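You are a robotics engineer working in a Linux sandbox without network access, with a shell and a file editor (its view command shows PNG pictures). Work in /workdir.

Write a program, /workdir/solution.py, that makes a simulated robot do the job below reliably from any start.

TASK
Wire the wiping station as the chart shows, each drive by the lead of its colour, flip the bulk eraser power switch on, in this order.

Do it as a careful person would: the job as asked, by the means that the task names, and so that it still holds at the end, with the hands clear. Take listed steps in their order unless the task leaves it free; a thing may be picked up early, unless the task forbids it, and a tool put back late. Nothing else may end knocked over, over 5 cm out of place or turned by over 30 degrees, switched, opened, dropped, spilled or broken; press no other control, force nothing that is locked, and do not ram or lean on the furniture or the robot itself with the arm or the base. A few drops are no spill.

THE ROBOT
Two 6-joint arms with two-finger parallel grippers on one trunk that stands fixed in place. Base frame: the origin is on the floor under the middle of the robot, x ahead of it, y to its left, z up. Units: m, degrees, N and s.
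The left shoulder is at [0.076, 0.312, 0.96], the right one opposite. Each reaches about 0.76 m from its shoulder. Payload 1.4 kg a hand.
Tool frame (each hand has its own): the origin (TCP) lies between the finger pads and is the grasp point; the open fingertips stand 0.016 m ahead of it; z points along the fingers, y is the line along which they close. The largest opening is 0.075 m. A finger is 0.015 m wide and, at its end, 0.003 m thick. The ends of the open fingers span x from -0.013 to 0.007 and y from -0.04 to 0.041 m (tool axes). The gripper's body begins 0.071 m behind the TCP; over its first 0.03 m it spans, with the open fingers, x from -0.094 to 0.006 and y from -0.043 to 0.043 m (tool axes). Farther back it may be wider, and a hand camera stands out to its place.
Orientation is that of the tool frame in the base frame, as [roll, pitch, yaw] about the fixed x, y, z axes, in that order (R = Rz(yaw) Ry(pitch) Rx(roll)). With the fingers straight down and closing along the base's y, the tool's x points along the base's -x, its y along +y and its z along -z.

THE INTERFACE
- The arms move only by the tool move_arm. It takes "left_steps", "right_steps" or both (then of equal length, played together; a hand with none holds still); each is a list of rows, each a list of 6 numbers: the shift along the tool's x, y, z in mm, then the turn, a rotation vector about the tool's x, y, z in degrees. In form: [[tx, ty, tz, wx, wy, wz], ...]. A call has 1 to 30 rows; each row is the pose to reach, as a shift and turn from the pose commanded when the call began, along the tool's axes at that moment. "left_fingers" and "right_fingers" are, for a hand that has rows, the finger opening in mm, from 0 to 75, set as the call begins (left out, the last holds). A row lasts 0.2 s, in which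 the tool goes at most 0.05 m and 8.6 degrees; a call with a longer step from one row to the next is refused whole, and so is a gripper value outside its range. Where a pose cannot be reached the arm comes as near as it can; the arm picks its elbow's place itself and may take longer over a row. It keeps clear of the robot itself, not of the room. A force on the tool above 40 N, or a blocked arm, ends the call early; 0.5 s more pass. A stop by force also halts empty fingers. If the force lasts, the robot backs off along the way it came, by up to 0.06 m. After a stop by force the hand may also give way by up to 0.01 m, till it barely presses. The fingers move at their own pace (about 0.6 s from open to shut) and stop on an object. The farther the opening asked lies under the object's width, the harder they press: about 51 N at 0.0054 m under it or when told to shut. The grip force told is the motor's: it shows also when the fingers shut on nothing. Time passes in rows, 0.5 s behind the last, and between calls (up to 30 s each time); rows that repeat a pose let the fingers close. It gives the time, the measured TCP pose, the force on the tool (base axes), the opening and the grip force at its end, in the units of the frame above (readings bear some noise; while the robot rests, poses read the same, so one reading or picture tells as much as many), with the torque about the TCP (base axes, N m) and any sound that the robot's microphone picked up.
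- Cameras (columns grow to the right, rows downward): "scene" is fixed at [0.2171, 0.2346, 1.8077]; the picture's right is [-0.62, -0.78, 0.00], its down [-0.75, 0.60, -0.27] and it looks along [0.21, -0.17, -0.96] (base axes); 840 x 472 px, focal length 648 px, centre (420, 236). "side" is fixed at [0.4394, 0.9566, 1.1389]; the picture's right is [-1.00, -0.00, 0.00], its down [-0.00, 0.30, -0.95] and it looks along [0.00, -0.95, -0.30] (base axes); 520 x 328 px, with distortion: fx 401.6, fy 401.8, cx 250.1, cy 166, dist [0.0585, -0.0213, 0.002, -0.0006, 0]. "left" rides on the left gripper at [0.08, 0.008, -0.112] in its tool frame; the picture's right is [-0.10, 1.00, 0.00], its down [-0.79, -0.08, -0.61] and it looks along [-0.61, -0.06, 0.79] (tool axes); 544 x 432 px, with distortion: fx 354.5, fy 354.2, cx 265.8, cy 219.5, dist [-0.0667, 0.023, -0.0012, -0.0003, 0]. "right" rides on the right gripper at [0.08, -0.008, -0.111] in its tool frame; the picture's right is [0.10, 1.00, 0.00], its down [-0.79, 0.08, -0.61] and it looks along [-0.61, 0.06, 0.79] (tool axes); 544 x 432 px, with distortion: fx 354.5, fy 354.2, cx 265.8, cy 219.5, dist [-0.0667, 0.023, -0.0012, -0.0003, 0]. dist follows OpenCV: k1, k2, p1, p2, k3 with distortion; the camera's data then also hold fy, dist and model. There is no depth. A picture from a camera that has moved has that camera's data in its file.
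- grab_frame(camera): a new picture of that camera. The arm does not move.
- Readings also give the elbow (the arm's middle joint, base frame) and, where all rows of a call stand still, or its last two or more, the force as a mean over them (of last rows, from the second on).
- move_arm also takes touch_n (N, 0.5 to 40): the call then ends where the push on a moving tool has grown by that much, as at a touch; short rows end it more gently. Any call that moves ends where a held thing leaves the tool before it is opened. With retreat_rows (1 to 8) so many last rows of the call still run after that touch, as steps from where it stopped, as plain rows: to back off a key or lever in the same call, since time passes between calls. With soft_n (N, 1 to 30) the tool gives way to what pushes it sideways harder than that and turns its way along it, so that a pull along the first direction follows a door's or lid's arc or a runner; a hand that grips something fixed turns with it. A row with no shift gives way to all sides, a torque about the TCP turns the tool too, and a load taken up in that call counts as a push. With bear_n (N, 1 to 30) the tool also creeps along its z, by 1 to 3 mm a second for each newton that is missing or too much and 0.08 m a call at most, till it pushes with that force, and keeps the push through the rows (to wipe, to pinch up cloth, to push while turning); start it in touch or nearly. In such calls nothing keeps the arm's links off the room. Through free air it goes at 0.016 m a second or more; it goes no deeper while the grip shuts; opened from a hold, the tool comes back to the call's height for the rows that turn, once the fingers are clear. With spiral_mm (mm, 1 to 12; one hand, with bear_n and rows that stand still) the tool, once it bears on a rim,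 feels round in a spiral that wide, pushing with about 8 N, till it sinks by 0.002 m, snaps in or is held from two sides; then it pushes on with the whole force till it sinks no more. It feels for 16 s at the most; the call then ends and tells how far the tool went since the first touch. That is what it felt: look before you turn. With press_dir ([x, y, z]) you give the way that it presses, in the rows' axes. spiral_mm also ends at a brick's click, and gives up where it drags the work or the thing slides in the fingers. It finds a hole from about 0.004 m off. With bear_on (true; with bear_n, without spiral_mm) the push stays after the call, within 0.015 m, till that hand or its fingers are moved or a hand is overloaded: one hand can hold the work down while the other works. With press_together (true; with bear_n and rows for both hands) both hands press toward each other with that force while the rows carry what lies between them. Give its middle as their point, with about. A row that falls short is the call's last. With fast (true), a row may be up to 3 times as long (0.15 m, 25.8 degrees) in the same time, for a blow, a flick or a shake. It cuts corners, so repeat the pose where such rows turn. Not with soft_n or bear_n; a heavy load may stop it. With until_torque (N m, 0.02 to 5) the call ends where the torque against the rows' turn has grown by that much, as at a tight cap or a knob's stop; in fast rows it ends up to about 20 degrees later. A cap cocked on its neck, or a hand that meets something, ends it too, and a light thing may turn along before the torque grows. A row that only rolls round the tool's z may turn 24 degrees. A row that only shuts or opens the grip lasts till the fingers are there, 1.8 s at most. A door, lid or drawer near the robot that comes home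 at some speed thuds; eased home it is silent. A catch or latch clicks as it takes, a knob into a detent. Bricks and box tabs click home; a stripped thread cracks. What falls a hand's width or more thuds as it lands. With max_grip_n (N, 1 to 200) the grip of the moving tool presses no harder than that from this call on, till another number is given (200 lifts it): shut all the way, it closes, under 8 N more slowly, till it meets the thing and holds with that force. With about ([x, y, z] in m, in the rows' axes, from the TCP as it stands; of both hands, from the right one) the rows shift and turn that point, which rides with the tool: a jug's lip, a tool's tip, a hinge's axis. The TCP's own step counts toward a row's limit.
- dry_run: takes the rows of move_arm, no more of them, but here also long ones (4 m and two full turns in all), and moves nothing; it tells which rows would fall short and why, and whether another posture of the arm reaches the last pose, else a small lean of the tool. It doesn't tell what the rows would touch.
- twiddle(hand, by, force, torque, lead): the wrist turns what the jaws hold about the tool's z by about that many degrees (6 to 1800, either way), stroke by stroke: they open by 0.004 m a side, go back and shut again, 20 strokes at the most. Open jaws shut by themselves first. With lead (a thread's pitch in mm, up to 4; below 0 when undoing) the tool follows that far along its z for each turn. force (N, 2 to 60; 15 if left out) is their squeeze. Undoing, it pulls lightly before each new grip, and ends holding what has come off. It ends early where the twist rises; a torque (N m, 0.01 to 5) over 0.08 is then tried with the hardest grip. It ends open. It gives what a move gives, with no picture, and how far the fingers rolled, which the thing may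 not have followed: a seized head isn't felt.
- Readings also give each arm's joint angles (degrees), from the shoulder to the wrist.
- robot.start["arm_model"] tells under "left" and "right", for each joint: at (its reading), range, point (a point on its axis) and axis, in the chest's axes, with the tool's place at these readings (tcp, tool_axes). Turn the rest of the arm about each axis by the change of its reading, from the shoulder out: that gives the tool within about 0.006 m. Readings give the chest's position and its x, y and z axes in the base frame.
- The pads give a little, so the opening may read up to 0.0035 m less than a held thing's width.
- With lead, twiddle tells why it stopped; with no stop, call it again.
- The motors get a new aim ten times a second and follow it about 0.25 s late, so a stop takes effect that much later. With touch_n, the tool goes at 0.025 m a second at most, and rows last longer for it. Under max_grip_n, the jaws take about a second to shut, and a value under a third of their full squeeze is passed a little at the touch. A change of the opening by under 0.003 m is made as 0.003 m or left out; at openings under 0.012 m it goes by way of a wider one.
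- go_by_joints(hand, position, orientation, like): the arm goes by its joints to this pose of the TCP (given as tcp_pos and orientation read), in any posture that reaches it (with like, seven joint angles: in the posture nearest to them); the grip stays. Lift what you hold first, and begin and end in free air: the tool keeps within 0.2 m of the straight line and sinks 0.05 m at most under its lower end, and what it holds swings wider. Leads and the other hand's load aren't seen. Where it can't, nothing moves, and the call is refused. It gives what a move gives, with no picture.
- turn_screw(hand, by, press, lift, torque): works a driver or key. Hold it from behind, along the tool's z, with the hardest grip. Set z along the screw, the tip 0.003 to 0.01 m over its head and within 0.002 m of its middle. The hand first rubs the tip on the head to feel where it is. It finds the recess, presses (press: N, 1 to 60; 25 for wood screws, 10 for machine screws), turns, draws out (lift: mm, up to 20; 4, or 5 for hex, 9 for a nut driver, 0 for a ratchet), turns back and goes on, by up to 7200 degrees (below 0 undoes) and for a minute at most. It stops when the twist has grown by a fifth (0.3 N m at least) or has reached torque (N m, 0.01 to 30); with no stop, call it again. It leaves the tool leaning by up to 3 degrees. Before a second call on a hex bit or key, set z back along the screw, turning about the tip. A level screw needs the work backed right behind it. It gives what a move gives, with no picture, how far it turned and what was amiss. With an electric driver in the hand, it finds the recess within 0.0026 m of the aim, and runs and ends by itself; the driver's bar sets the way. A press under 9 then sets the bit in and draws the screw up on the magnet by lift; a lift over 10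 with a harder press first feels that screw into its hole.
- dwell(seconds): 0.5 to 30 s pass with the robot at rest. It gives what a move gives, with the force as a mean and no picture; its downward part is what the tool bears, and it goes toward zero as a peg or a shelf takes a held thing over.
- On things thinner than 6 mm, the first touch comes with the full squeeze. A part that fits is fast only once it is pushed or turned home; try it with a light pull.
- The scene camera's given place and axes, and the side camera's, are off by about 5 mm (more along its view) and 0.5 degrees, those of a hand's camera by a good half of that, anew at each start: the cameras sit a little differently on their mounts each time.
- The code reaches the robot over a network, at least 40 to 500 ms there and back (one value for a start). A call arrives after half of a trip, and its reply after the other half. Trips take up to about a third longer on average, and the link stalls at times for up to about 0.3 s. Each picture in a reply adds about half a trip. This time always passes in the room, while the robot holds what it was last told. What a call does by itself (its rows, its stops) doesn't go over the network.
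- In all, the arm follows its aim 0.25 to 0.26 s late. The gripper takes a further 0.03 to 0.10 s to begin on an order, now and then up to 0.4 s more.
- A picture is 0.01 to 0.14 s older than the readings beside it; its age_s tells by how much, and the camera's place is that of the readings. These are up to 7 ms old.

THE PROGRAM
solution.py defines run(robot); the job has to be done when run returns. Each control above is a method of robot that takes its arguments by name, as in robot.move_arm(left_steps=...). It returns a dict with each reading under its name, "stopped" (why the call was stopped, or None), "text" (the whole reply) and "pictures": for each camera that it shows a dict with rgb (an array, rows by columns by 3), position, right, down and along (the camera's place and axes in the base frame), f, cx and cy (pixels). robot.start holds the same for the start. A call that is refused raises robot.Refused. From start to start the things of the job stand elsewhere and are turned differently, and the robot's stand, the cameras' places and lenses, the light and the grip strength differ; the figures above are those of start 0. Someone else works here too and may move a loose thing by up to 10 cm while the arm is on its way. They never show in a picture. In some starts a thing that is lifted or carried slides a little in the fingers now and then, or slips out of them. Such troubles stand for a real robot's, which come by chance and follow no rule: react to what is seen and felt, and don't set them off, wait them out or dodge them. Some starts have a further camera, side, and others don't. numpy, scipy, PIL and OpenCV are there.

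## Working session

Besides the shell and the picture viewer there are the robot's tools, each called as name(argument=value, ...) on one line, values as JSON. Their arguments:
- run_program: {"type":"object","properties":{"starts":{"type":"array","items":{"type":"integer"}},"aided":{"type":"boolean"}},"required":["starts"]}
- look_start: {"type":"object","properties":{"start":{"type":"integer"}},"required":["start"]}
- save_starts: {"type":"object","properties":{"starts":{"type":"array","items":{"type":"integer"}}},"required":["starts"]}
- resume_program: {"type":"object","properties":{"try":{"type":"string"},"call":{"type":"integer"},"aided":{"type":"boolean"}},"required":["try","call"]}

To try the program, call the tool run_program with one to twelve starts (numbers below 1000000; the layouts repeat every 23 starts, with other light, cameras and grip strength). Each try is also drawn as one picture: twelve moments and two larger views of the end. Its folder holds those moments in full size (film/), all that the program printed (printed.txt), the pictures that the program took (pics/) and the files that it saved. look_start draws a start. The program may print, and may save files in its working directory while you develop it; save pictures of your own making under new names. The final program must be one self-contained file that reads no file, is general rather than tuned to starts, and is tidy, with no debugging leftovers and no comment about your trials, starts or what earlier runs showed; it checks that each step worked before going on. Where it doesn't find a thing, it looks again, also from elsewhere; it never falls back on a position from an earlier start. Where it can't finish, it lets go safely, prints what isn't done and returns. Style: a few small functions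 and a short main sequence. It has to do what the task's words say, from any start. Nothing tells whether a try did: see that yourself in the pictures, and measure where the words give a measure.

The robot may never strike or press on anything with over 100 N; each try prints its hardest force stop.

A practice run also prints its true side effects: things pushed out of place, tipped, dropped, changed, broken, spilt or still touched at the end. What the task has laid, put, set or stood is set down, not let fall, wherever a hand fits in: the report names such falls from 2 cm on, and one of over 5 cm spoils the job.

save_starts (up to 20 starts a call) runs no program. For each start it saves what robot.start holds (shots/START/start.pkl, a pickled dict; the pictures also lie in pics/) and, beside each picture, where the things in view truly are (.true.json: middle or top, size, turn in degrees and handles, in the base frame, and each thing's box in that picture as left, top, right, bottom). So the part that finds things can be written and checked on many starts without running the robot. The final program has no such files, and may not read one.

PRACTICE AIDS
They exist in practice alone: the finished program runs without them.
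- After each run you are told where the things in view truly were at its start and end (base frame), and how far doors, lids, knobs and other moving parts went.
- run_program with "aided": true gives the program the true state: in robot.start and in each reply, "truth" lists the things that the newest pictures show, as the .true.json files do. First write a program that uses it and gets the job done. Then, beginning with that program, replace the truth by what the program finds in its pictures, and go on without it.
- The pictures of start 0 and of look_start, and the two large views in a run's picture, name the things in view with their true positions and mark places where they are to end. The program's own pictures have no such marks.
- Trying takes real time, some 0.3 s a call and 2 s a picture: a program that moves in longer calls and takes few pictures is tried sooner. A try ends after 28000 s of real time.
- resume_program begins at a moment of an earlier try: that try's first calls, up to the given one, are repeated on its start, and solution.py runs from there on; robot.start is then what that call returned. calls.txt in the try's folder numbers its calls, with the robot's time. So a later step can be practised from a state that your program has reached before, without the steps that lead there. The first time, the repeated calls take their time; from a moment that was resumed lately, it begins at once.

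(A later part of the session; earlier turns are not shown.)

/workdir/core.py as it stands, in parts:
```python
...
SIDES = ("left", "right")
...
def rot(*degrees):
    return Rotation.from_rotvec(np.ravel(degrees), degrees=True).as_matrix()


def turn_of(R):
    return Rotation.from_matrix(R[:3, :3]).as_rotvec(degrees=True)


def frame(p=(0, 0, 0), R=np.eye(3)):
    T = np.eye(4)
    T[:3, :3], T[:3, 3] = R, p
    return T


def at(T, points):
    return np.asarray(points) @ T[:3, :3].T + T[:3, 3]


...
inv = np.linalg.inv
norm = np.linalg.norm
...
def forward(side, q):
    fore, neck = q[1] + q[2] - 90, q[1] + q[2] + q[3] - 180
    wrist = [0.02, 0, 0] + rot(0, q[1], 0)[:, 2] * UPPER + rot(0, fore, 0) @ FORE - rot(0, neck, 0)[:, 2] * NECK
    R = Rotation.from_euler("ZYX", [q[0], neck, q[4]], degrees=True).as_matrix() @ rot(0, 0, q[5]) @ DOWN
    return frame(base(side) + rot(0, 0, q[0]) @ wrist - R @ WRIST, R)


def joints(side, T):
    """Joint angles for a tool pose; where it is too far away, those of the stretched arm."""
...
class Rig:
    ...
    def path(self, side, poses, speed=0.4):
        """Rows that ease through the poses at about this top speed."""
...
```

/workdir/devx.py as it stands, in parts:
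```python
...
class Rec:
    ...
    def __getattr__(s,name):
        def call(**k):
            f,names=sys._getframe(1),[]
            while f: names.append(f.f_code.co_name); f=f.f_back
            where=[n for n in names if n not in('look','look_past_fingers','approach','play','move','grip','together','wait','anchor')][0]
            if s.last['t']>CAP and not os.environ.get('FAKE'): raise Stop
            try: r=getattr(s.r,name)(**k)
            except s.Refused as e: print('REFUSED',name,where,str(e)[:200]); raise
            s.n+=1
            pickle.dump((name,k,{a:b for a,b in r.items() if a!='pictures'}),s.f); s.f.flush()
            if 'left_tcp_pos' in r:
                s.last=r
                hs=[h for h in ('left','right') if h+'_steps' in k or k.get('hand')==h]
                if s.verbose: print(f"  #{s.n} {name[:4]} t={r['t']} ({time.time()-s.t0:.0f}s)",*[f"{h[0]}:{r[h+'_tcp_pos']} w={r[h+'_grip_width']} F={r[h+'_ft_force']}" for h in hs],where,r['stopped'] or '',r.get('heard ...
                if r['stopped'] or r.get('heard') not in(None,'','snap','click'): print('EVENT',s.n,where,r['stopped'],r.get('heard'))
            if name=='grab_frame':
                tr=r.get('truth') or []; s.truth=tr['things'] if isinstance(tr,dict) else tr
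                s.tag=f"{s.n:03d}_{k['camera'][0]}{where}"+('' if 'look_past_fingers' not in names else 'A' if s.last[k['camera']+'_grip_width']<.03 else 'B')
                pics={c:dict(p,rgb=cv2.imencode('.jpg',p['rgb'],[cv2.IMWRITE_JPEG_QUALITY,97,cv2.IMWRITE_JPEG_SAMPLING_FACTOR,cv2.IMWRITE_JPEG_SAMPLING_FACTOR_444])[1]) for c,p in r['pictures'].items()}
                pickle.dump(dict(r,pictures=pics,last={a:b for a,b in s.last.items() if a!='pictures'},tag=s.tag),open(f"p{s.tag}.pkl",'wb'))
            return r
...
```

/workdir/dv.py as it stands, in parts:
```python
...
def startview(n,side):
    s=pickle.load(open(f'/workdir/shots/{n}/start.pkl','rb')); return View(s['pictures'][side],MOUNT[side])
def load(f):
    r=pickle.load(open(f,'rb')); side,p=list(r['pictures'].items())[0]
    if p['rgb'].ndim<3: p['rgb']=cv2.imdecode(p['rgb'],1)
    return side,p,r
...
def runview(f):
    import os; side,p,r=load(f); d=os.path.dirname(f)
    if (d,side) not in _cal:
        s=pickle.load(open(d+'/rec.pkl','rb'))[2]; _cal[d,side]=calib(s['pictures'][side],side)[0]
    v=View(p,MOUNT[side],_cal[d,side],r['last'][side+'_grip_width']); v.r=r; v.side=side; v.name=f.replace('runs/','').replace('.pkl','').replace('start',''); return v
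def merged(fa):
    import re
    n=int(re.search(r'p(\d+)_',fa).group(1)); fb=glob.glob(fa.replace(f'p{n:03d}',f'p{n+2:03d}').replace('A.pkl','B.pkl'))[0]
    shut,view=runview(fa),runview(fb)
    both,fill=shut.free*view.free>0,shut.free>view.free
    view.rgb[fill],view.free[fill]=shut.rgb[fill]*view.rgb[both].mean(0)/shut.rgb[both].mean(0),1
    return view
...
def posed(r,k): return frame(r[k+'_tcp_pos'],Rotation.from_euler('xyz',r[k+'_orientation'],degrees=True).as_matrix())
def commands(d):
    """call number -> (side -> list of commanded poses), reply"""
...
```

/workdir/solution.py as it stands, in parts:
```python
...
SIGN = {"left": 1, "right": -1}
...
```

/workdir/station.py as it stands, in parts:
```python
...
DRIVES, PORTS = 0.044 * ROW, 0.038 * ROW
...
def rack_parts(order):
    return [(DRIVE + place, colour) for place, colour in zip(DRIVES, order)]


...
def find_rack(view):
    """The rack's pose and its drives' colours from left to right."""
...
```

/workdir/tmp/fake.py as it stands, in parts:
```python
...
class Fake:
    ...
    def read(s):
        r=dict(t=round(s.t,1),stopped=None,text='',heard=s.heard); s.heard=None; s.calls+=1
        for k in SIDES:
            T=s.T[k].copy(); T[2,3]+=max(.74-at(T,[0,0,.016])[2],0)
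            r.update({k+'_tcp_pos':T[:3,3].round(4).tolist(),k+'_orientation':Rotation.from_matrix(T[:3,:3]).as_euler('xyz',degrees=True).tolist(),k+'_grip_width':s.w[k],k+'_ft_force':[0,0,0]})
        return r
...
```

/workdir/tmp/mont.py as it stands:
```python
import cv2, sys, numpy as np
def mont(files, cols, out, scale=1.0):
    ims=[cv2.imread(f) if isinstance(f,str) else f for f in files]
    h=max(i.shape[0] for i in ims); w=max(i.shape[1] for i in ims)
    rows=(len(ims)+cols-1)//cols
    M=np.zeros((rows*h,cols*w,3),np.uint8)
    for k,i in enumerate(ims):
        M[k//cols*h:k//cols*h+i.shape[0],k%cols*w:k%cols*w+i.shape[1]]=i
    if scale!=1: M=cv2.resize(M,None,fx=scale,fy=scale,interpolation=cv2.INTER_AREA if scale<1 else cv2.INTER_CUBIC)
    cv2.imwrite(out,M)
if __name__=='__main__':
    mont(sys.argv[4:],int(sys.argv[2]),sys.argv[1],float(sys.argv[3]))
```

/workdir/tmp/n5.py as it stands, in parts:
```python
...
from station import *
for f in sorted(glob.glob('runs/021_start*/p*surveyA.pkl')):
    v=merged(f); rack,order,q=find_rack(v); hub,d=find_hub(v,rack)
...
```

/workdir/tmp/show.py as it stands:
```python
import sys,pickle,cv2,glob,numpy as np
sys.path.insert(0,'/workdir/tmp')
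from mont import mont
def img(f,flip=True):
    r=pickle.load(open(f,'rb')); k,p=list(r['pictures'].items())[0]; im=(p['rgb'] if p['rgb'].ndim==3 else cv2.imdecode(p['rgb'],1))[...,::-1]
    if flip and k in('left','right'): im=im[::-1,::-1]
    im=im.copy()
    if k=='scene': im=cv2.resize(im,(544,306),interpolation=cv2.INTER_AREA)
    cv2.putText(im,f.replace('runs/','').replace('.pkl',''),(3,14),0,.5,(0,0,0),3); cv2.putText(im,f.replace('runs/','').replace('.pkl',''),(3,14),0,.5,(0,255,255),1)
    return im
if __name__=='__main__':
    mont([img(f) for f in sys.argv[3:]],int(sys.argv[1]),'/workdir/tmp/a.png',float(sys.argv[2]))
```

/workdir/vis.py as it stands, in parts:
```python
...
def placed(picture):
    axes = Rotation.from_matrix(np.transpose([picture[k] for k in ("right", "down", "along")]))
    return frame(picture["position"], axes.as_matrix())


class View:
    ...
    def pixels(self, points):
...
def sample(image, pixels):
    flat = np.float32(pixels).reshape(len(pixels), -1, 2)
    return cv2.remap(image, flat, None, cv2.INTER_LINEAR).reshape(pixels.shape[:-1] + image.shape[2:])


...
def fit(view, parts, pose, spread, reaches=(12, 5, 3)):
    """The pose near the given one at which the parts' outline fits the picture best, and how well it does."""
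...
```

```bash
cd /workdir; cat > tmp/cal1.py <<'E'
import sys; sys.path.insert(0,'/workdir')
from dv import *
from station import *
from multiprocessing import Pool
ORDER=['red','yellow','green','blue','white','orange']
def job(d):
    out=[]; rack={}
    for f in sorted(glob.glob(d+'/p*.pkl')):
        n=f.split('/')[-1]; side={'l':'left','r':'right'}.get(n[5])
        if not side: continue
        if 'surveyA' in n:
            if side in rack: continue
            v=merged(f); T,o,q=find_rack(v)
            if q>.7: rack[side]=T; out.append((n,side,v.hand,T,q,6,v.eye))
        elif any(k in n for k in('spot','gauge','catch')) and side in rack:
            v=runview(f); T,q=fit(v,rack_parts(ORDER),rack[side],[.012]*3+[3]*3,(60,40,20,8,3))
            uv=v.pixels(at(T,DRIVES+[-.02,0,-.01])); k=int((sample(v.free,uv[None])[0]>.9).sum())
            out.append((n,side,v.hand,T,q,k,v.eye))
    return d,out
if __name__=='__main__':
    R=dict(Pool(2).map(job,sorted(glob.glob('runs/023_start*'))))
    pickle.dump(R,open('tmp/cal1.pkl','wb'))
    for d in ('runs/023_start7',):
        for n,side,H,T,q,k,_ in R[d]: print(n,joints(side,H).round(0),T[:3,3],turn_of(T).round(1),round(q,2),k)
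E
time python3 tmp/cal1.py
```

```text
p005_lsurveyA.pkl [-42.  20.  85.  59.  14.  39.] [0.5552 0.0457 0.84  ] [0.  0.7 0.5] 1.17 6
p014_rsurveyA.pkl [ 50.  36.  61.  68. -16. -47.] [0.5526 0.0714 0.8605] [ 3.9 -2.8  2.7] 0.96 6
p033_lspot.pkl [-24. -12. 124.  28. -24. -26.] [0.5515 0.041  0.8352] [-0.   1.7  0.2] 1.3 5
p035_lspot.pkl [-27.  10. 113.  19. -23. -26.] [0.5531 0.0401 0.8383] [-0.2  1.6  0.3] 1.27 4
p037_lspot.pkl [-22.   0. 115.  25. -26. -30.] [0.5522 0.043  0.8366] [0.  1.7 0.4] 1.28 4
p039_lspot.pkl [-17.  -3. 116.  30. -29. -35.] [0.5522 0.043  0.8366] [0.  1.8 0.5] 1.29 5
p041_lspot.pkl [-37.  -1. 126.  10.  -6.  -6.] [0.5546 0.0434 0.8367] [-0.3  1.2  0.7] 1.15 5
p044_lcatch.pkl [-36.  13. 136. -24.  -9.  -6.] [0.5561 0.0413 0.8372] [-0.5  1.4  0.3] 0.94 4
p058_rspot.pkl [ 36.  -4. 121.  22.  17.  17.] [0.5558 0.0666 0.8837] [ 2.7 -4.7  2.4] 1.14 6
p060_rspot.pkl [ 35.  15. 100.  30.  32.  39.] [0.5575 0.0679 0.8773] [ 3.7 -4.8  2.5] 1.2 4
p062_rspot.pkl [ 40.  12. 109.  19.  20.  21.] [0.5539 0.0694 0.8793] [ 3.5 -4.5  2.5] 1.17 3
p065_rcatch.pkl [ 42.  19. 121. -13.  19.  14.] [0.5492 0.0637 0.8803] [ 3.3 -4.6  2.2] 1.02 3
p080_rspot.pkl [ 35.  -5. 121.  22.  18.  18.] [0.5554 0.0669 0.884 ] [ 2.6 -4.6  2.4] 1.15 6
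p082_rspot.pkl [ 42.   7. 113.  18.  15.  16.] [0.5538 0.0706 0.8799] [ 3.2 -4.1  2.6] 1.15 4
p084_rspot.pkl [ 44.   7. 113.  16.  11.  12.] [0.5537 0.071  0.879 ] [ 3.3 -4.1  2.6] 1.13 5
p086_rspot.pkl [ 39.  11. 109.  20.  22.  24.] [0.5558 0.0687 0.8785] [ 3.5 -4.4  2.6] 1.15 4
p089_rcatch.pkl [ 39.  23. 115.  -6.  32.  25.] [0.5529 0.0668 0.8795] [ 3.4 -5.1  2.8] 1.14 3
p104_rspot.pkl [ 35.  -4. 121.  23.  18.  18.] [0.556  0.0667 0.8836] [ 2.5 -4.6  2.4] 1.15 6
p106_rspot.pkl [ 46.   9. 112.  15.   5.   5.] [0.5547 0.069  0.878 ] [ 3.3 -3.8  2.4] 1.07 4
p108_rspot.pkl [ 39.  11. 109.  20.  22.  24.] [0.5555 0.0685 0.8785] [ 3.4 -4.5  2.6] 1.16 4
p111_rcatch.pkl [ 39.  23. 115.  -6.  31.  25.] [0.5531 0.0665 0.8796] [ 3.5 -5.1  2.8] 1.13 3
p126_rspot.pkl [ 35.  -5. 121.  22.  18.  18.] [0.5555 0.0669 0.8839] [ 2.6 -4.6  2.5] 1.15 6
p128_rspot.pkl [ 46.   9. 112.  16.   7.   7.] [0.5538 0.0702 0.8778] [ 3.3 -3.8  2.5] 1.1 5
p130_rspot.pkl [ 41.   9. 110.  18.  18.  19.] [0.5556 0.0688 0.8789] [ 3.4 -4.2  2.5] 1.17 4
p133_rcatch.pkl [ 43.  20. 121. -14.  16.  11.] [0.5496 0.0639 0.8795] [ 3.3 -4.3  2.4] 1.02 4
p148_rspot.pkl [ 36.  -4. 121.  22.  17.  17.] [0.5554 0.067  0.8835] [ 2.7 -4.7  2.4] 1.15 6
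p150_rspot.pkl [ 45.   9. 112.  16.   9.   9.] [0.5546 0.0691 0.8786] [ 3.3 -3.9  2.3] 1.11 5
p152_rspot.pkl [ 41.   9. 111.  18.  18.  20.] [0.5554 0.0685 0.8782] [ 3.3 -4.2  2.6] 1.18 4
p155_rcatch.pkl [ 43.  20. 120. -14.  17.  12.] [0.5503 0.0627 0.8795] [ 3.3 -4.5  2.2] 1.03 4
real	0m18.441s
user	0m35.170s
sys	0m0.391s
```

```bash
cd /workdir; cat > tmp/cal2.py <<'E'
import sys; sys.path.insert(0,'/workdir')
from dv import *
from scipy.optimize import least_squares
R=pickle.load(open('tmp/cal1.pkl','rb'))
def solve(obs,extra=False):
    def parts(x): return {'left':x[:6],'right':x[6:12]},frame([x[12]/1000+.57,x[13]/1000+.05,.8435],rot(0,0,x[14]))
    def res(x,obs=obs,prior=True):
        D,rack=parts(x); out=[]
        for n,side,H,T,q,k,_ in obs:
            true=forward(side,joints(side,H)+D[side]); seen=rack@inv(T)@H
            E=inv(true)@seen; out+=[E[:3,3]*1000/2,turn_of(E)/.4]
        return np.concatenate(out+([x[:12]/2] if prior else []))
    s=least_squares(res,np.zeros(15),loss='soft_l1'); return s.x,lambda o:res(s.x,o,False).reshape(-1,6)*[2,2,2,.4,.4,.4]
for d,obs in R.items():
    obs=[o for o in obs if o[4]>.85 and o[5]>=4]
    x,res=solve(obs); r=res(obs)
    print(d[5:],len(obs),'L',x[:6].round(1),'R',x[6:12].round(1),'rms',np.sqrt((r**2).mean(0)).round(1))
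    sv=[o for o in obs if 'survey' in o[0]]; x,res=solve(sv); r=res([o for o in obs if 'survey' not in o[0]])
    print('   survey only','L',x[:6].round(1),'R',x[6:12].round(1),'rms',np.sqrt((r**2).mean(0)).round(1))
    sv+=[[o for o in obs if 'spot' in o[0] and o[1]==s][0] for s in SIDES if [o for o in obs if 'spot' in o[0] and o[1]==s]]; x,res=solve(sv); r=res([o for o in obs if 'survey' not in o[0]])
    print('   survey+spot','L',x[:6].round(1),'R',x[6:12].round(1),'rms',np.sqrt((r**2).mean(0)).round(1))
    raw=[]
    x=np.r_[np.zeros(12),x[12:]]
E
python3 tmp/cal2.py
```

```text
023_start0 23 L [ 0.5 -0.6  0.9 -1.  -0.7  0.7] R [-1.3  0.   0.8 -0.7  1.7 -3.1] rms [1.  1.3 0.9 0.2 0.2 0.2]
   survey only L [ 0.5  0.1 -0.  -0.7 -0.2  1.6] R [-1.5  0.3 -0.  -0.2  1.9 -2. ] rms [3.1 2.5 1.  0.5 0.2 0.5]
   survey+spot L [ 0.5 -0.2  0.4 -0.9 -0.6  0.6] R [-1.5  0.1  0.3 -0.1  1.6 -3.1] rms [1.9 1.5 0.8 0.3 0.2 0.2]
023_start1 30 L [-1.9  0.7 -0.6 -0.5  1.9  2. ] R [-0.5  0.2  0.7  0.9 -3.   4.8] rms [1.4 1.  0.8 0.2 0.2 0.2]
   survey only L [-2.6  0.2 -0.2 -0.8  1.2  0. ] R [ 0.1  0.1  0.2  3.2 -3.6  1. ] rms [2.4 2.1 3.1 2.5 1.3 1.6]
   survey+spot L [-1.9  0.3 -0.2 -0.7  1.8  2. ] R [-0.1 -0.1  0.9  1.  -3.1  4.4] rms [1.2 1.7 0.9 0.5 0.2 0.3]
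023_start10 26 L [ 1.  -0.5  0.7 -2.2 -2.  -1.3] R [-1.  -0.3  0.8 -1.4  1.5 -2.1] rms [0.7 1.3 0.7 0.2 0.1 0.1]
   survey only L [ 0.6 -0.1 -0.2 -1.2 -1.3  0.9] R [-0.5  0.1 -0.1 -0.9  1.4 -0.9] rms [3.8 4.2 1.3 1.  0.4 0.6]
   survey+spot L [ 1.  -0.5  0.5 -2.  -1.9 -1.1] R [-0.7 -0.1  0.3 -1.   1.1 -2.2] rms [1.7 1.5 0.4 0.3 0.2 0.1]
023_start13 28 L [-0.5  0.6 -0.   0.7 -0.7 -1.7] R [-1.4  0.3  1.   1.3  0.5  3.9] rms [1.7 1.8 0.8 0.6 0.2 0.5]
   survey only L [-0.4 -0.1  0.7  0.5 -0.5 -1.4] R [-0.2  0.5  1.   1.  -0.5  2.4] rms [1.7 4.4 1.8 0.7 0.4 0.8]
   survey+spot L [-0.1  0.3  0.3  0.5 -0.6 -1.6] R [-0.6  0.6  0.8  0.8 -0.1  3. ] rms [1.6 3.4 1.5 0.7 0.2 0.7]
023_start2 23 L [ 2.1 -0.5  1.6  3.3  0.8 -0.4] R [ 1.5  0.4  0.1 -0.1  1.2  2.2] rms [0.7 1.1 0.8 0.2 0.2 0.1]
   survey only L [ 1.5  0.2  0.5  3.2  0.6 -1.7] R [ 1.2 -0.2  0.6  0.4  0.8  0.5] rms [1.2 4.  1.9 0.8 0.5 0.6]
   survey+spot L [ 2.  -0.6  1.7  3.   0.8 -0.7] R [1.4 0.1 0.1 0.1 0.9 1.7] rms [1.2 1.8 1.3 0.2 0.2 0.2]
023_start7 25 L [-1.7  0.4 -0.4 -0.9  0.2 -1. ] R [-2.5  0.6  1.1  3.2 -0.9 -1.7] rms [0.8 0.8 1.1 0.1 0.2 0.1]
   survey only L [-2.2  0.  -0.2 -0.   0.8  1.5] R [-1.8  0.6  0.1  4.1 -0.6 -0.7] rms [4.6 1.6 1.6 0.9 0.5 0.7]
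   survey+spot L [-2.1  0.3 -0.4 -0.9  0.4 -0.6] R [-2.4  0.2  1.2  3.6 -0.8 -2. ] rms [1.9 0.9 0.8 0.2 0.2 0.2]
023_start8 23 L [-1.  -0.1  0.2 -2.  -1.5 -4.6] R [-2.1  0.8  0.5  1.8 -0.2 -1.9] rms [0.7 0.8 0.9 0.1 0.2 0.2]
   survey only L [-1.3 -0.4  0.3 -0.7 -0.2 -0.3] R [-1.3  0.4  0.6  1.5  0.3  1. ] rms [2.1 3.6 2.9 2.4 1.3 1.6]
   survey+spot L [-1.1 -0.3  0.4 -1.9 -1.4 -4.4] R [-2.   0.5  0.6  1.9 -0.2 -2. ] rms [0.8 0.9 0.9 0.2 0.2 0.2]
023_start9 19 L [ 0.3  0.6 -0.3  0.3 -2.1 -4. ] R [ 0.3 -0.5  1.5 -0.2 -1.5  1.9] rms [1.  1.  0.6 0.2 0.2 0.1]
   survey only L [ 0.3 -0.   0.4  0.4 -1.4 -1.8] R [ 1.1  0.1  0.6 -0.2 -1.6  3. ] rms [2.1 3.9 1.6 1.  0.3 0.8]
   survey+spot L [ 0.4  0.3 -0.1  0.  -1.9 -3.9] R [ 0.6 -0.1  1.  -0.1 -1.7  1.6] rms [1.4 1.3 0.6 0.3 0.3 0.3]
```

```bash
cd /workdir
cat > tmp/cal3.py <<'E'
import sys; sys.path.insert(0,'/workdir')
exec(open('tmp/cal2.py').read().split('for d,obs')[0])
CAL={}
for d,obs in R.items():
    obs=[o for o in obs if o[4]>.85 and o[5]>=4]
    x,res=solve(obs); D={'left':x[:6],'right':x[6:12]}; CAL[d]=D,frame([x[12]/1000+.57,x[13]/1000+.05,.8435],rot(0,0,x[14]))
    fs=sorted(glob.glob(d+'/p*.pkl')); first=True
    for i,f in enumerate(fs):
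        if 'catch' in f:
            side,p,r=load(f); H=posed(r['last'],side); H=forward(side,joints(side,H)+D[side])
            _,_,b=load(fs[i-1]); tr=[t for t in b['truth'] if 'plug' in t['name'] and .8<t['centre'][2]<.95 and t['centre'][0]<.46]
            if not tr: continue
            t=min(tr,key=lambda t:norm(t['centre']-H[:3,3])); c=at(inv(H),t['centre'])
            lean=np.degrees(np.arctan2(norm(H[:2,2]),-H[2,2])); head=np.degrees(np.arctan2(H[1,2],H[0,2]))
            w=rot(0,0,-head)@(np.array(t['centre'])-at(H,[-.0038,0,.0117]))
            lead=[u for u in b['truth'] if u['name']==t['name'].replace('plug','lead')][0]
            lc=rot(0,0,-head)@(np.array(lead['centre'])-t['centre'])
            print(f[9:-4].ljust(22),'w %.1f'%(r['last'][side+'_grip_width']*1000),'lean %.1f roll %.1f'%(lean,np.degrees(np.arcsin(H[2,1]))),'ahead,left,up',(w*1000).round(0),'dyaw %.0f tilt %d'%((t['yaw']-90-head+90)%180-90,t['tilt']),'lead centre',(lc*1000).round(0))
pickle.dump(CAL,open('tmp/CAL.pkl','wb'))
E
python3 tmp/cal3.py
```

```text
start0/p041_rcatch     w 16.1 lean 54.9 roll 3.4 ahead,left,up [-5.  4.  2.] dyaw -2 tilt 4 lead centre [  1.   4. 148.]
start0/p063_lcatch     w 16.1 lean 56.2 roll -0.8 ahead,left,up [-2. -5. -2.] dyaw -3 tilt 8 lead centre [  2.  19. 185.]
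start1/p039_lcatch     w 16.0 lean 55.8 roll -0.6 ahead,left,up [-6. 10.  0.] dyaw 0 tilt 4 lead centre [  2.   2. 164.]
start1/p081_rcatch     w 0.0 lean 52.8 roll -3.6 ahead,left,up [ 2. -2.  1.] dyaw 0 tilt 14 lead centre [  1. -20. 183.]
start1/p111_rcatch     w 0.0 lean 52.8 roll -3.3 ahead,left,up [ 3. -3. -0.] dyaw -3 tilt 13 lead centre [ -1. -20. 184.]
start1/p137_rcatch     w 0.0 lean 52.4 roll -3.2 ahead,left,up [ 6. -3.  2.] dyaw 1 tilt 13 lead centre [ -1. -20. 184.]
start1/p161_rcatch     w 0.0 lean 52.6 roll -3.3 ahead,left,up [ 4. -4.  1.] dyaw -0 tilt 13 lead centre [ -2. -20. 184.]
start10/p041_rcatch    w 17.2 lean 56.3 roll 2.4 ahead,left,up [-5. 10.  4.] dyaw -13 tilt 3 lead centre [ -0.   7. 139.]
start10/p061_rcatch    w 16.6 lean 56.1 roll 2.4 ahead,left,up [-12.  10.   7.] dyaw -10 tilt 3 lead centre [  0.   6. 141.]
start10/p073_rcatch    w 16.2 lean 56.5 roll 2.5 ahead,left,up [-12.   9.   2.] dyaw -5 tilt 3 lead centre [  0.   7. 141.]
start10/p099_lcatch    w 16.2 lean 57.9 roll 0.9 ahead,left,up [-3. -5.  0.] dyaw 2 tilt 7 lead centre [  2.  15. 185.]
start13/p040_lcatch    w 17.9 lean 53.9 roll 1.0 ahead,left,up [-7.  8.  4.] dyaw -0 tilt 4 lead centre [  1.  -2. 153.]
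start13/p052_lcatch    w 16.0 lean 53.9 roll 1.6 ahead,left,up [-4.  6.  3.] dyaw -7 tilt 4 lead centre [  1.  -1. 154.]
start13/p073_rcatch    w 16.8 lean 54.3 roll -1.1 ahead,left,up [-4. -3.  4.] dyaw -2 tilt 10 lead centre [  4. -19. 184.]
start13/p087_rcatch    w 26.1 lean 54.1 roll -0.8 ahead,left,up [-3. -5.  4.] dyaw -8 tilt 6 lead centre [ -0. -17. 184.]
start13/p111_rcatch    w 25.0 lean 54.3 roll -0.8 ahead,left,up [-6. -2.  2.] dyaw -10 tilt 6 lead centre [ -0. -20. 185.]
start13/p137_rcatch    w 25.4 lean 54.8 roll -0.3 ahead,left,up [-5. -6.  5.] dyaw -19 tilt 6 lead centre [ -1. -20. 185.]
start2/p039_rcatch     w 16.5 lean 55.1 roll -1.1 ahead,left,up [ -6. -14.  -1.] dyaw 6 tilt 4 lead centre [ -0.   8. 140.]
start2/p057_rcatch     w 16.8 lean 54.9 roll -1.2 ahead,left,up [  0. -15.   0.] dyaw 8 tilt 4 lead centre [ -1.   7. 141.]
start2/p071_rcatch     w 17.4 lean 54.8 roll -1.2 ahead,left,up [ -1. -15.   1.] dyaw 9 tilt 4 lead centre [ -0.   8. 141.]
start2/p083_rcatch     w 16.2 lean 55.2 roll -0.9 ahead,left,up [-12. -13.   2.] dyaw -14 tilt 4 lead centre [  3.   7. 141.]
start2/p136_lcatch     w 16.2 lean 52.4 roll -2.6 ahead,left,up [ 7.  4. -0.] dyaw 2 tilt 6 lead centre [ -1.  17. 187.]
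start7/p044_lcatch     w 16.1 lean 56.4 roll 1.0 ahead,left,up [-7.  8. -2.] dyaw 3 tilt 4 lead centre [  2.  -4. 149.]
start7/p065_rcatch     w 25.9 lean 50.3 roll 3.0 ahead,left,up [5. 4. 2.] dyaw 7 tilt 8 lead centre [  5. -17. 185.]
start7/p089_rcatch     w 26.6 lean 51.5 roll 4.2 ahead,left,up [ 1.  6. -1.] dyaw -8 tilt 6 lead centre [  1. -16. 185.]
start7/p111_rcatch     w 27.6 lean 51.4 roll 4.1 ahead,left,up [ 2.  6. -2.] dyaw -8 tilt 6 lead centre [  1. -17. 185.]
start7/p133_rcatch     w 25.5 lean 50.5 roll 2.6 ahead,left,up [1. 7. 1.] dyaw 4 tilt 6 lead centre [  5. -15. 185.]
start7/p155_rcatch     w 20.3 lean 51.0 roll 2.7 ahead,left,up [ 0.  8. -1.] dyaw 4 tilt 6 lead centre [  5. -14. 185.]
start8/p042_rcatch     w 16.2 lean 52.0 roll -0.0 ahead,left,up [-3.  7.  1.] dyaw 1 tilt 4 lead centre [  1.   4. 147.]
start9/p111_lcatch     w 16.1 lean 55.1 roll 1.9 ahead,left,up [-5.  2.  1.] dyaw -4 tilt 4 lead centre [  1.  -4. 145.]
start9/p132_rcatch     w 16.1 lean 54.3 roll -1.9 ahead,left,up [-0. -3.  2.] dyaw 1 tilt 8 lead centre [  5. -17. 184.]
```

```bash
cd /workdir
ls -la runs/022_start10 runs/022_start13 runs/022_start11| head -30; cat > tmp/q.py <<'E'
import sys; sys.path.insert(0,'/workdir')
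from dv import *
C=commands('runs/023_start2')
for n in range(137,159):
    rows,r=C[n]
    for s in rows:
        print(n,s,'cmd',rows[s][-1][:3,3],'got',r[s+'_tcp_pos'],'dq',(joints(s,posed(r,s))-joints(s,rows[s][-1])).round(1),r[s+'_ft_force'],joints(s,posed(r,s)).round(0))
E
python3 tmp/q.py
```

```text
runs/022_start10:
total 8
drwxr-xr-x  2 agent agent 4096 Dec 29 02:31 .
drwxr-xr-x 58 agent agent 4096 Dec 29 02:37 ..

runs/022_start11:
total 8
drwxr-xr-x  2 agent agent 4096 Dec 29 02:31 .
drwxr-xr-x 58 agent agent 4096 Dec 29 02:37 ..

runs/022_start13:
total 16
drwxr-xr-x  2 agent agent 12288 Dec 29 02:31 .
drwxr-xr-x 58 agent agent  4096 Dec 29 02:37 ..
137 left cmd [0.5005 0.1004 0.968 ] got [0.4905, 0.1034, 0.9609] dq [ 0.2 -1.1  1.8  0.8 -2.  -1.5] [-4.5, 3.6, -1.8] [-31.  14. 106.  12.  23.  18.]
137 right cmd [ 0.5031 -0.0748  1.0007] got [0.5054, -0.0731, 1.0061] dq [ 0.2 -1.   1.1 -2.1 -0.7 -0.8] [-5.8, -2.5, -2.6] [27. 22. 79. 37.  2.  2.]
138 left cmd [0.538  0.1083 0.9117] got [0.5295, 0.1115, 0.9102] dq [-0.4 -0.9 -0.   3.2  1.1  0.5] [-0.9, -0.4, 1.3] [-26.  22. 110.  -5.  17.  15.]
140 left cmd [0.5813 0.1138 0.9037] got [0.5729, 0.107, 0.9073] dq [-1.  -1.3  1.   0.7  0.2  0.4] [-6.2, 1.2, 0.5] [-24.  29. 102.  -8.  14.  12.]
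142 left cmd [0.5621 0.1217 0.8411] got [0.579, 0.1062, 0.8786] dq [-0.7 -2.1 -1.6 -2.9 -0.3 -0.6] [-0.7, -2.0, 6.9] [-23.  33. 103. -13.  13.  11.]
144 left cmd [0.5695 0.1298 0.8405] got [0.583, 0.1108, 0.8785] dq [-1.1 -2.5 -1.3 -2.4 -0.8 -0.8] [-2.1, -2.4, 6.8] [-22.  34. 102. -13.  11.  10.]
146 left cmd [0.5717 0.1332 0.8404] got [0.5851, 0.1116, 0.8787] dq [-1.3 -2.4 -1.4 -2.5 -1.1 -0.8] [-2.4, -3.5, 5.1] [-22.  34. 102. -13.  11.   9.]
148 left cmd [0.5728 0.1363 0.8403] got [0.5871, 0.1125, 0.8784] dq [-1.5 -2.1 -1.7 -2.5 -1.  -0.9] [-2.3, -3.2, 6.0] [-22.  34. 102. -13.  10.   9.]
150 left cmd [0.5422 0.1257 0.9184] got [0.549, 0.123, 0.9202] dq [ 0.4  0.9 -1.1 -0.9 -1.4 -1.1] [4.3, -2.1, -0.6] [-23.  22. 110. -11.  13.  11.]
152 left cmd [0.5858 0.1116 0.9047] got [0.5838, 0.1115, 0.909] dq [ 0.1 -1.1  1.4 -1.4 -0.7 -0.7] [-4.7, 1.4, -0.2] [-23.  30. 101. -10.  13.  11.]
154 left cmd [0.5662 0.1403 0.8403] got [0.5808, 0.1175, 0.8785] dq [-1.4 -2.2 -1.7 -2.5 -1.3 -0.9] [-0.8, -3.6, 6.3] [-22.  33. 104. -14.  10.   9.]
156 left cmd [0.5722 0.1408 0.84  ] got [0.5855, 0.1173, 0.8783] dq [-1.4 -2.4 -1.5 -2.5 -1.5 -1. ] [-2.6, -3.7, 6.7] [-21.  34. 103. -13.   9.   9.]
158 left cmd [0.5729 0.1415 0.84  ] got [0.5869, 0.1169, 0.8785] dq [-1.6 -2.2 -1.6 -2.7 -1.3 -1. ] [-1.2, -4.0, 4.9] [-21.  34. 102. -14.  10.   9.]
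```

```bash
cd /workdir; ls runs/023_start0/p1*.pkl | xargs -n1 basename | tr '\n' ' '; python3 tmp/show.py 4 0.7 $(ls runs/023_start0/p1*.pkl | sed -n '3,9p;11,11p') $(ls runs/023_start1/p0[4-8]*.pkl | sed -n '2,3p;6,7p;13,13p;15,17p')
```

```text
p100_lpick_leadA.pkl p102_lpick_leadB.pkl p104_lpinch.pkl p113_rspot.pkl p115_rspot.pkl p117_lcomb.pkl p119_rcomb.pkl p122_rcomb.pkl p123_scomb.pkl p126_lcomb.pkl p129_rspot.pkl p131_rspot.pkl p133_lcomb.pkl p135_rcomb.pkl p139_rcomb.pkl p140_scomb.pkl p143_lcomb.pkl p146_rspot.pkl p150_rspot.pkl p154_rspot.pkl p156_rspot.pkl p158_rspot.pkl p160_rspot.pkl p162_rspot.pkl p164_lcomb.pkl p166_rcomb.pkl p168_rcomb.pkl p169_scomb.pkl p172_lcomb.pkl p175_rspot.pkl 
```

View /workdir/tmp/a.png

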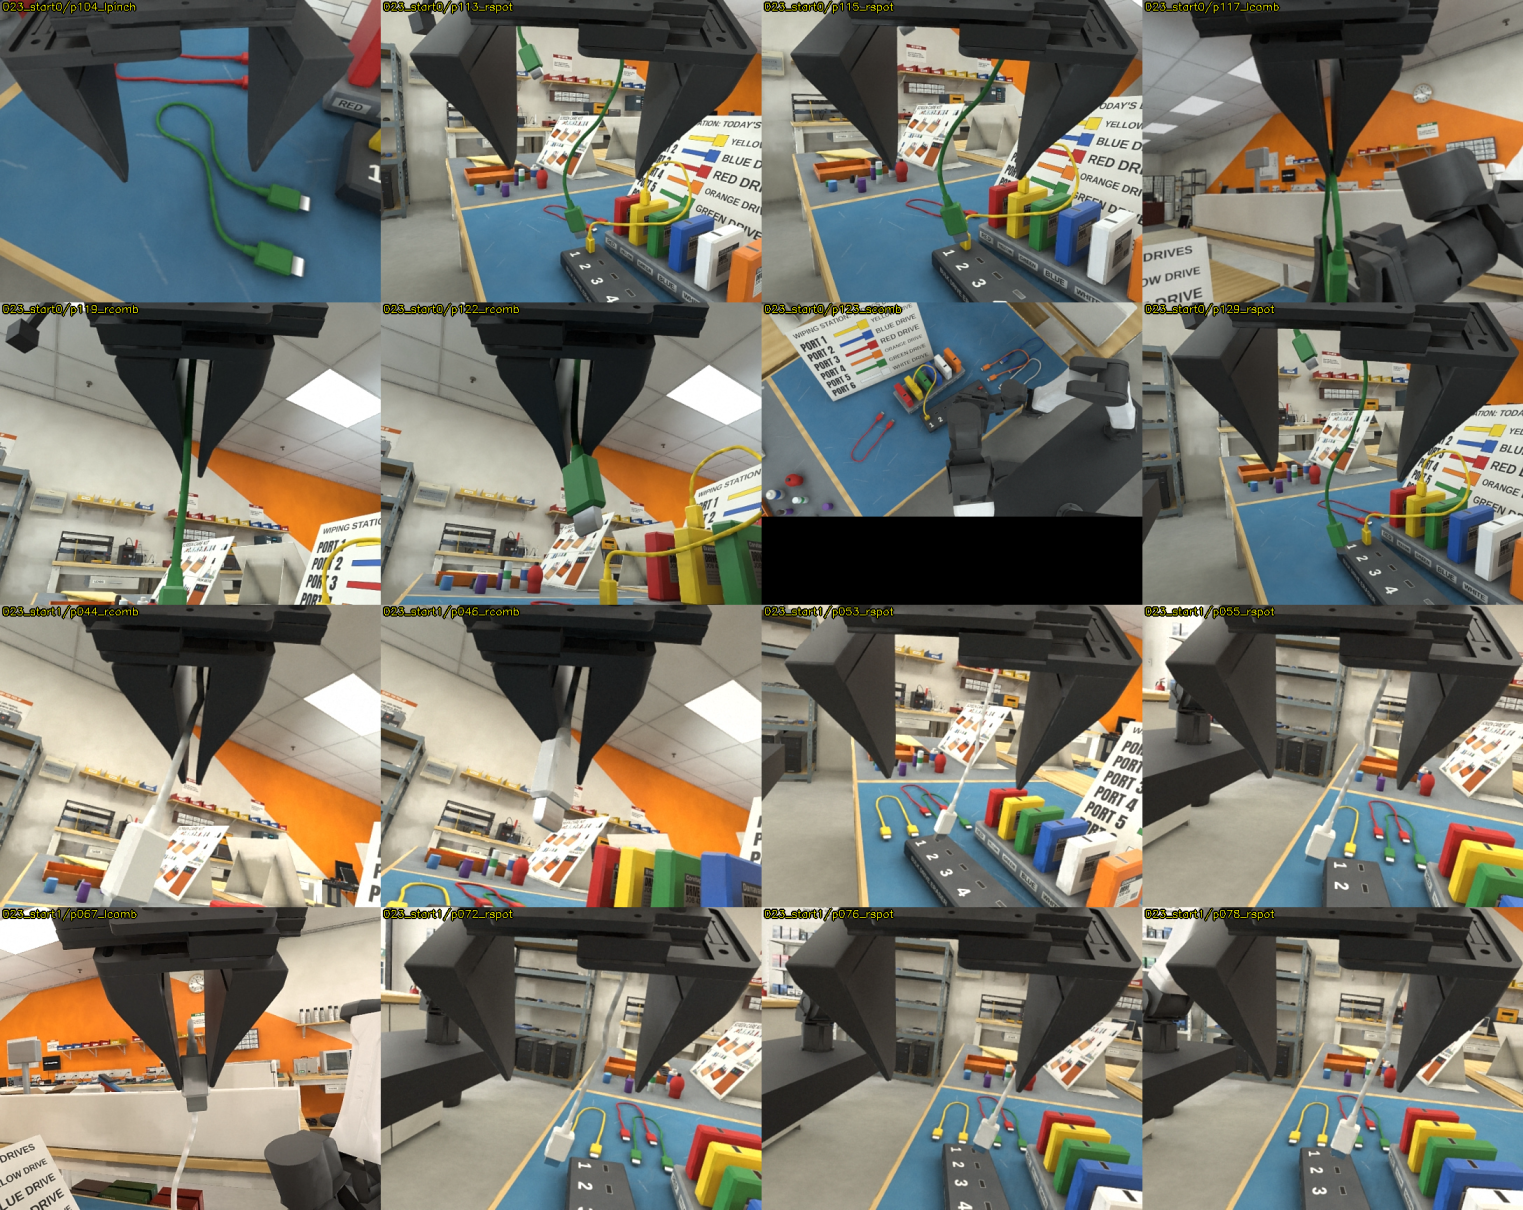

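```bash
cd /workdir
grep -n -A22 '^def take_ends\|^def swap' runs/021_start0/solution.py | head -60; cat > tmp/q.py <<'E'
import sys; sys.path.insert(0,'/workdir')
from dv import *
for d in sorted(glob.glob('runs/021_start*')):
    fs=sorted(glob.glob(d+'/p*.pkl'))
    for i,f in enumerate(fs):
        if 'swapped' in f:
            g=[x for x in fs[i:] if 'hang' in x][:2]
            if not g: continue
            side,p,r=load(g[-1]); tr=[t for t in r['truth'] if 'plug' in t['name'] and .8<t['centre'][2]<.95 and t['centre'][0]<.47]
            if not tr: continue
            t=tr[0]; lead=[u for u in r['truth'] if u['name']==t['name'].replace('plug','lead')][0]
            head=(t['yaw']-90+55*SIGN[side]+90)%180-90-55*SIGN[side]
            c=sorted(lead['corners'],key=lambda c:c[2])
            print(g[-1][9:-4],t['centre'],'face %.0f tilt %d'%(head,t['tilt']),[(rot(0,0,-head)@(np.array(k)-t['centre'])*1000).round().astype(int).tolist() for k in c[:3]])
E
python3 tmp/q.py; python3 - <<'E'
import pickle
for n in range(0,23,3):
    s=pickle.load(open(f'/workdir/shots/{n}/start.pkl','rb')); print(n,s['chest position'],end=' ')
E
```

```text
start0/p064_lhang [0.371, 0.032, 0.87] face -59 tilt 9 [[-1, 25, 103], [3, 39, 187], [43, -14, 296]]
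start0/p189_lhang [0.402, 0.07, 0.888] face -22 tilt 48 [[-1, -14, 13], [-2, -31, 66], [-48, -18, 286]]
start1/p050_rhang [0.389, 0.016, 0.873] face 96 tilt 13 [[-2, -22, 78], [8, -42, 183], [53, 3, 289]]
start2/p062_lhang [0.369, 0.028, 0.858] face -57 tilt 10 [[2, 26, 97], [9, 40, 180], [38, -13, 302]]
start3/p054_rhang [0.376, 0.017, 0.872] face 68 tilt 8 [[-2, -19, 99], [4, -37, 185], [42, 15, 294]]
start4/p048_lhang [0.37, 0.036, 0.869] face -60 tilt 9 [[0, 23, 103], [2, 40, 187], [45, -14, 293]]
start5/p046_rhang [0.369, 0.027, 0.872] face 52 tilt 9 [[2, -34, 155], [4, -40, 184], [42, 19, 286]]
start6/p048_lhang [0.363, 0.032, 0.862] face -68 tilt 9 [[-1, 19, 89], [1, 40, 187], [41, -2, 304]]
start7/p049_rhang [0.373, 0.024, 0.856] face 75 tilt 8 [[-2, -16, 85], [-1, -36, 181], [39, 5, 307]]
0 [0.0, 0.0, 0.96] 3 [-0.0, -0.0, 0.96] 6 [0.0, -0.0002, 0.9598] 9 [0.0, 0.0001, 0.9601] 12 [0.0001, 0.0, 0.96] 15 [-0.0001, 0.0001, 0.96] 18 [0.0002, 0.0001, 0.9602] 21 [-0.0001, 0.0, 0.96] 
```

```bash
cd /workdir; cat > tmp/q.py <<'E'
import sys; sys.path.insert(0,'/workdir')
from dv import *
ims=[]
for n in range(23):
    s=pickle.load(open(f'/workdir/shots/{n}/start.pkl','rb')); p=s['pictures']['scene']
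    E=inv(placed(p)); gx,gy=np.meshgrid(np.arange(.72,.28,-.0018),np.arange(.52,-.44,-.0018),indexing='ij')
    P=at(E,np.dstack([gx,gy,gx*0+.743])); uv=P[...,:2]/P[...,2:]*p['f']+[p['cx'],p['cy']]
    im=cv2.remap(p['rgb'][...,::-1].copy(),np.float32(uv),None,cv2.INTER_LINEAR); cv2.putText(im,str(n),(3,18),0,.6,(0,255,255),2); ims.append(im)
mont(ims[:18],3,'tmp/a.png',1)
E
python3 tmp/q.py
```

```text
(no output)
```

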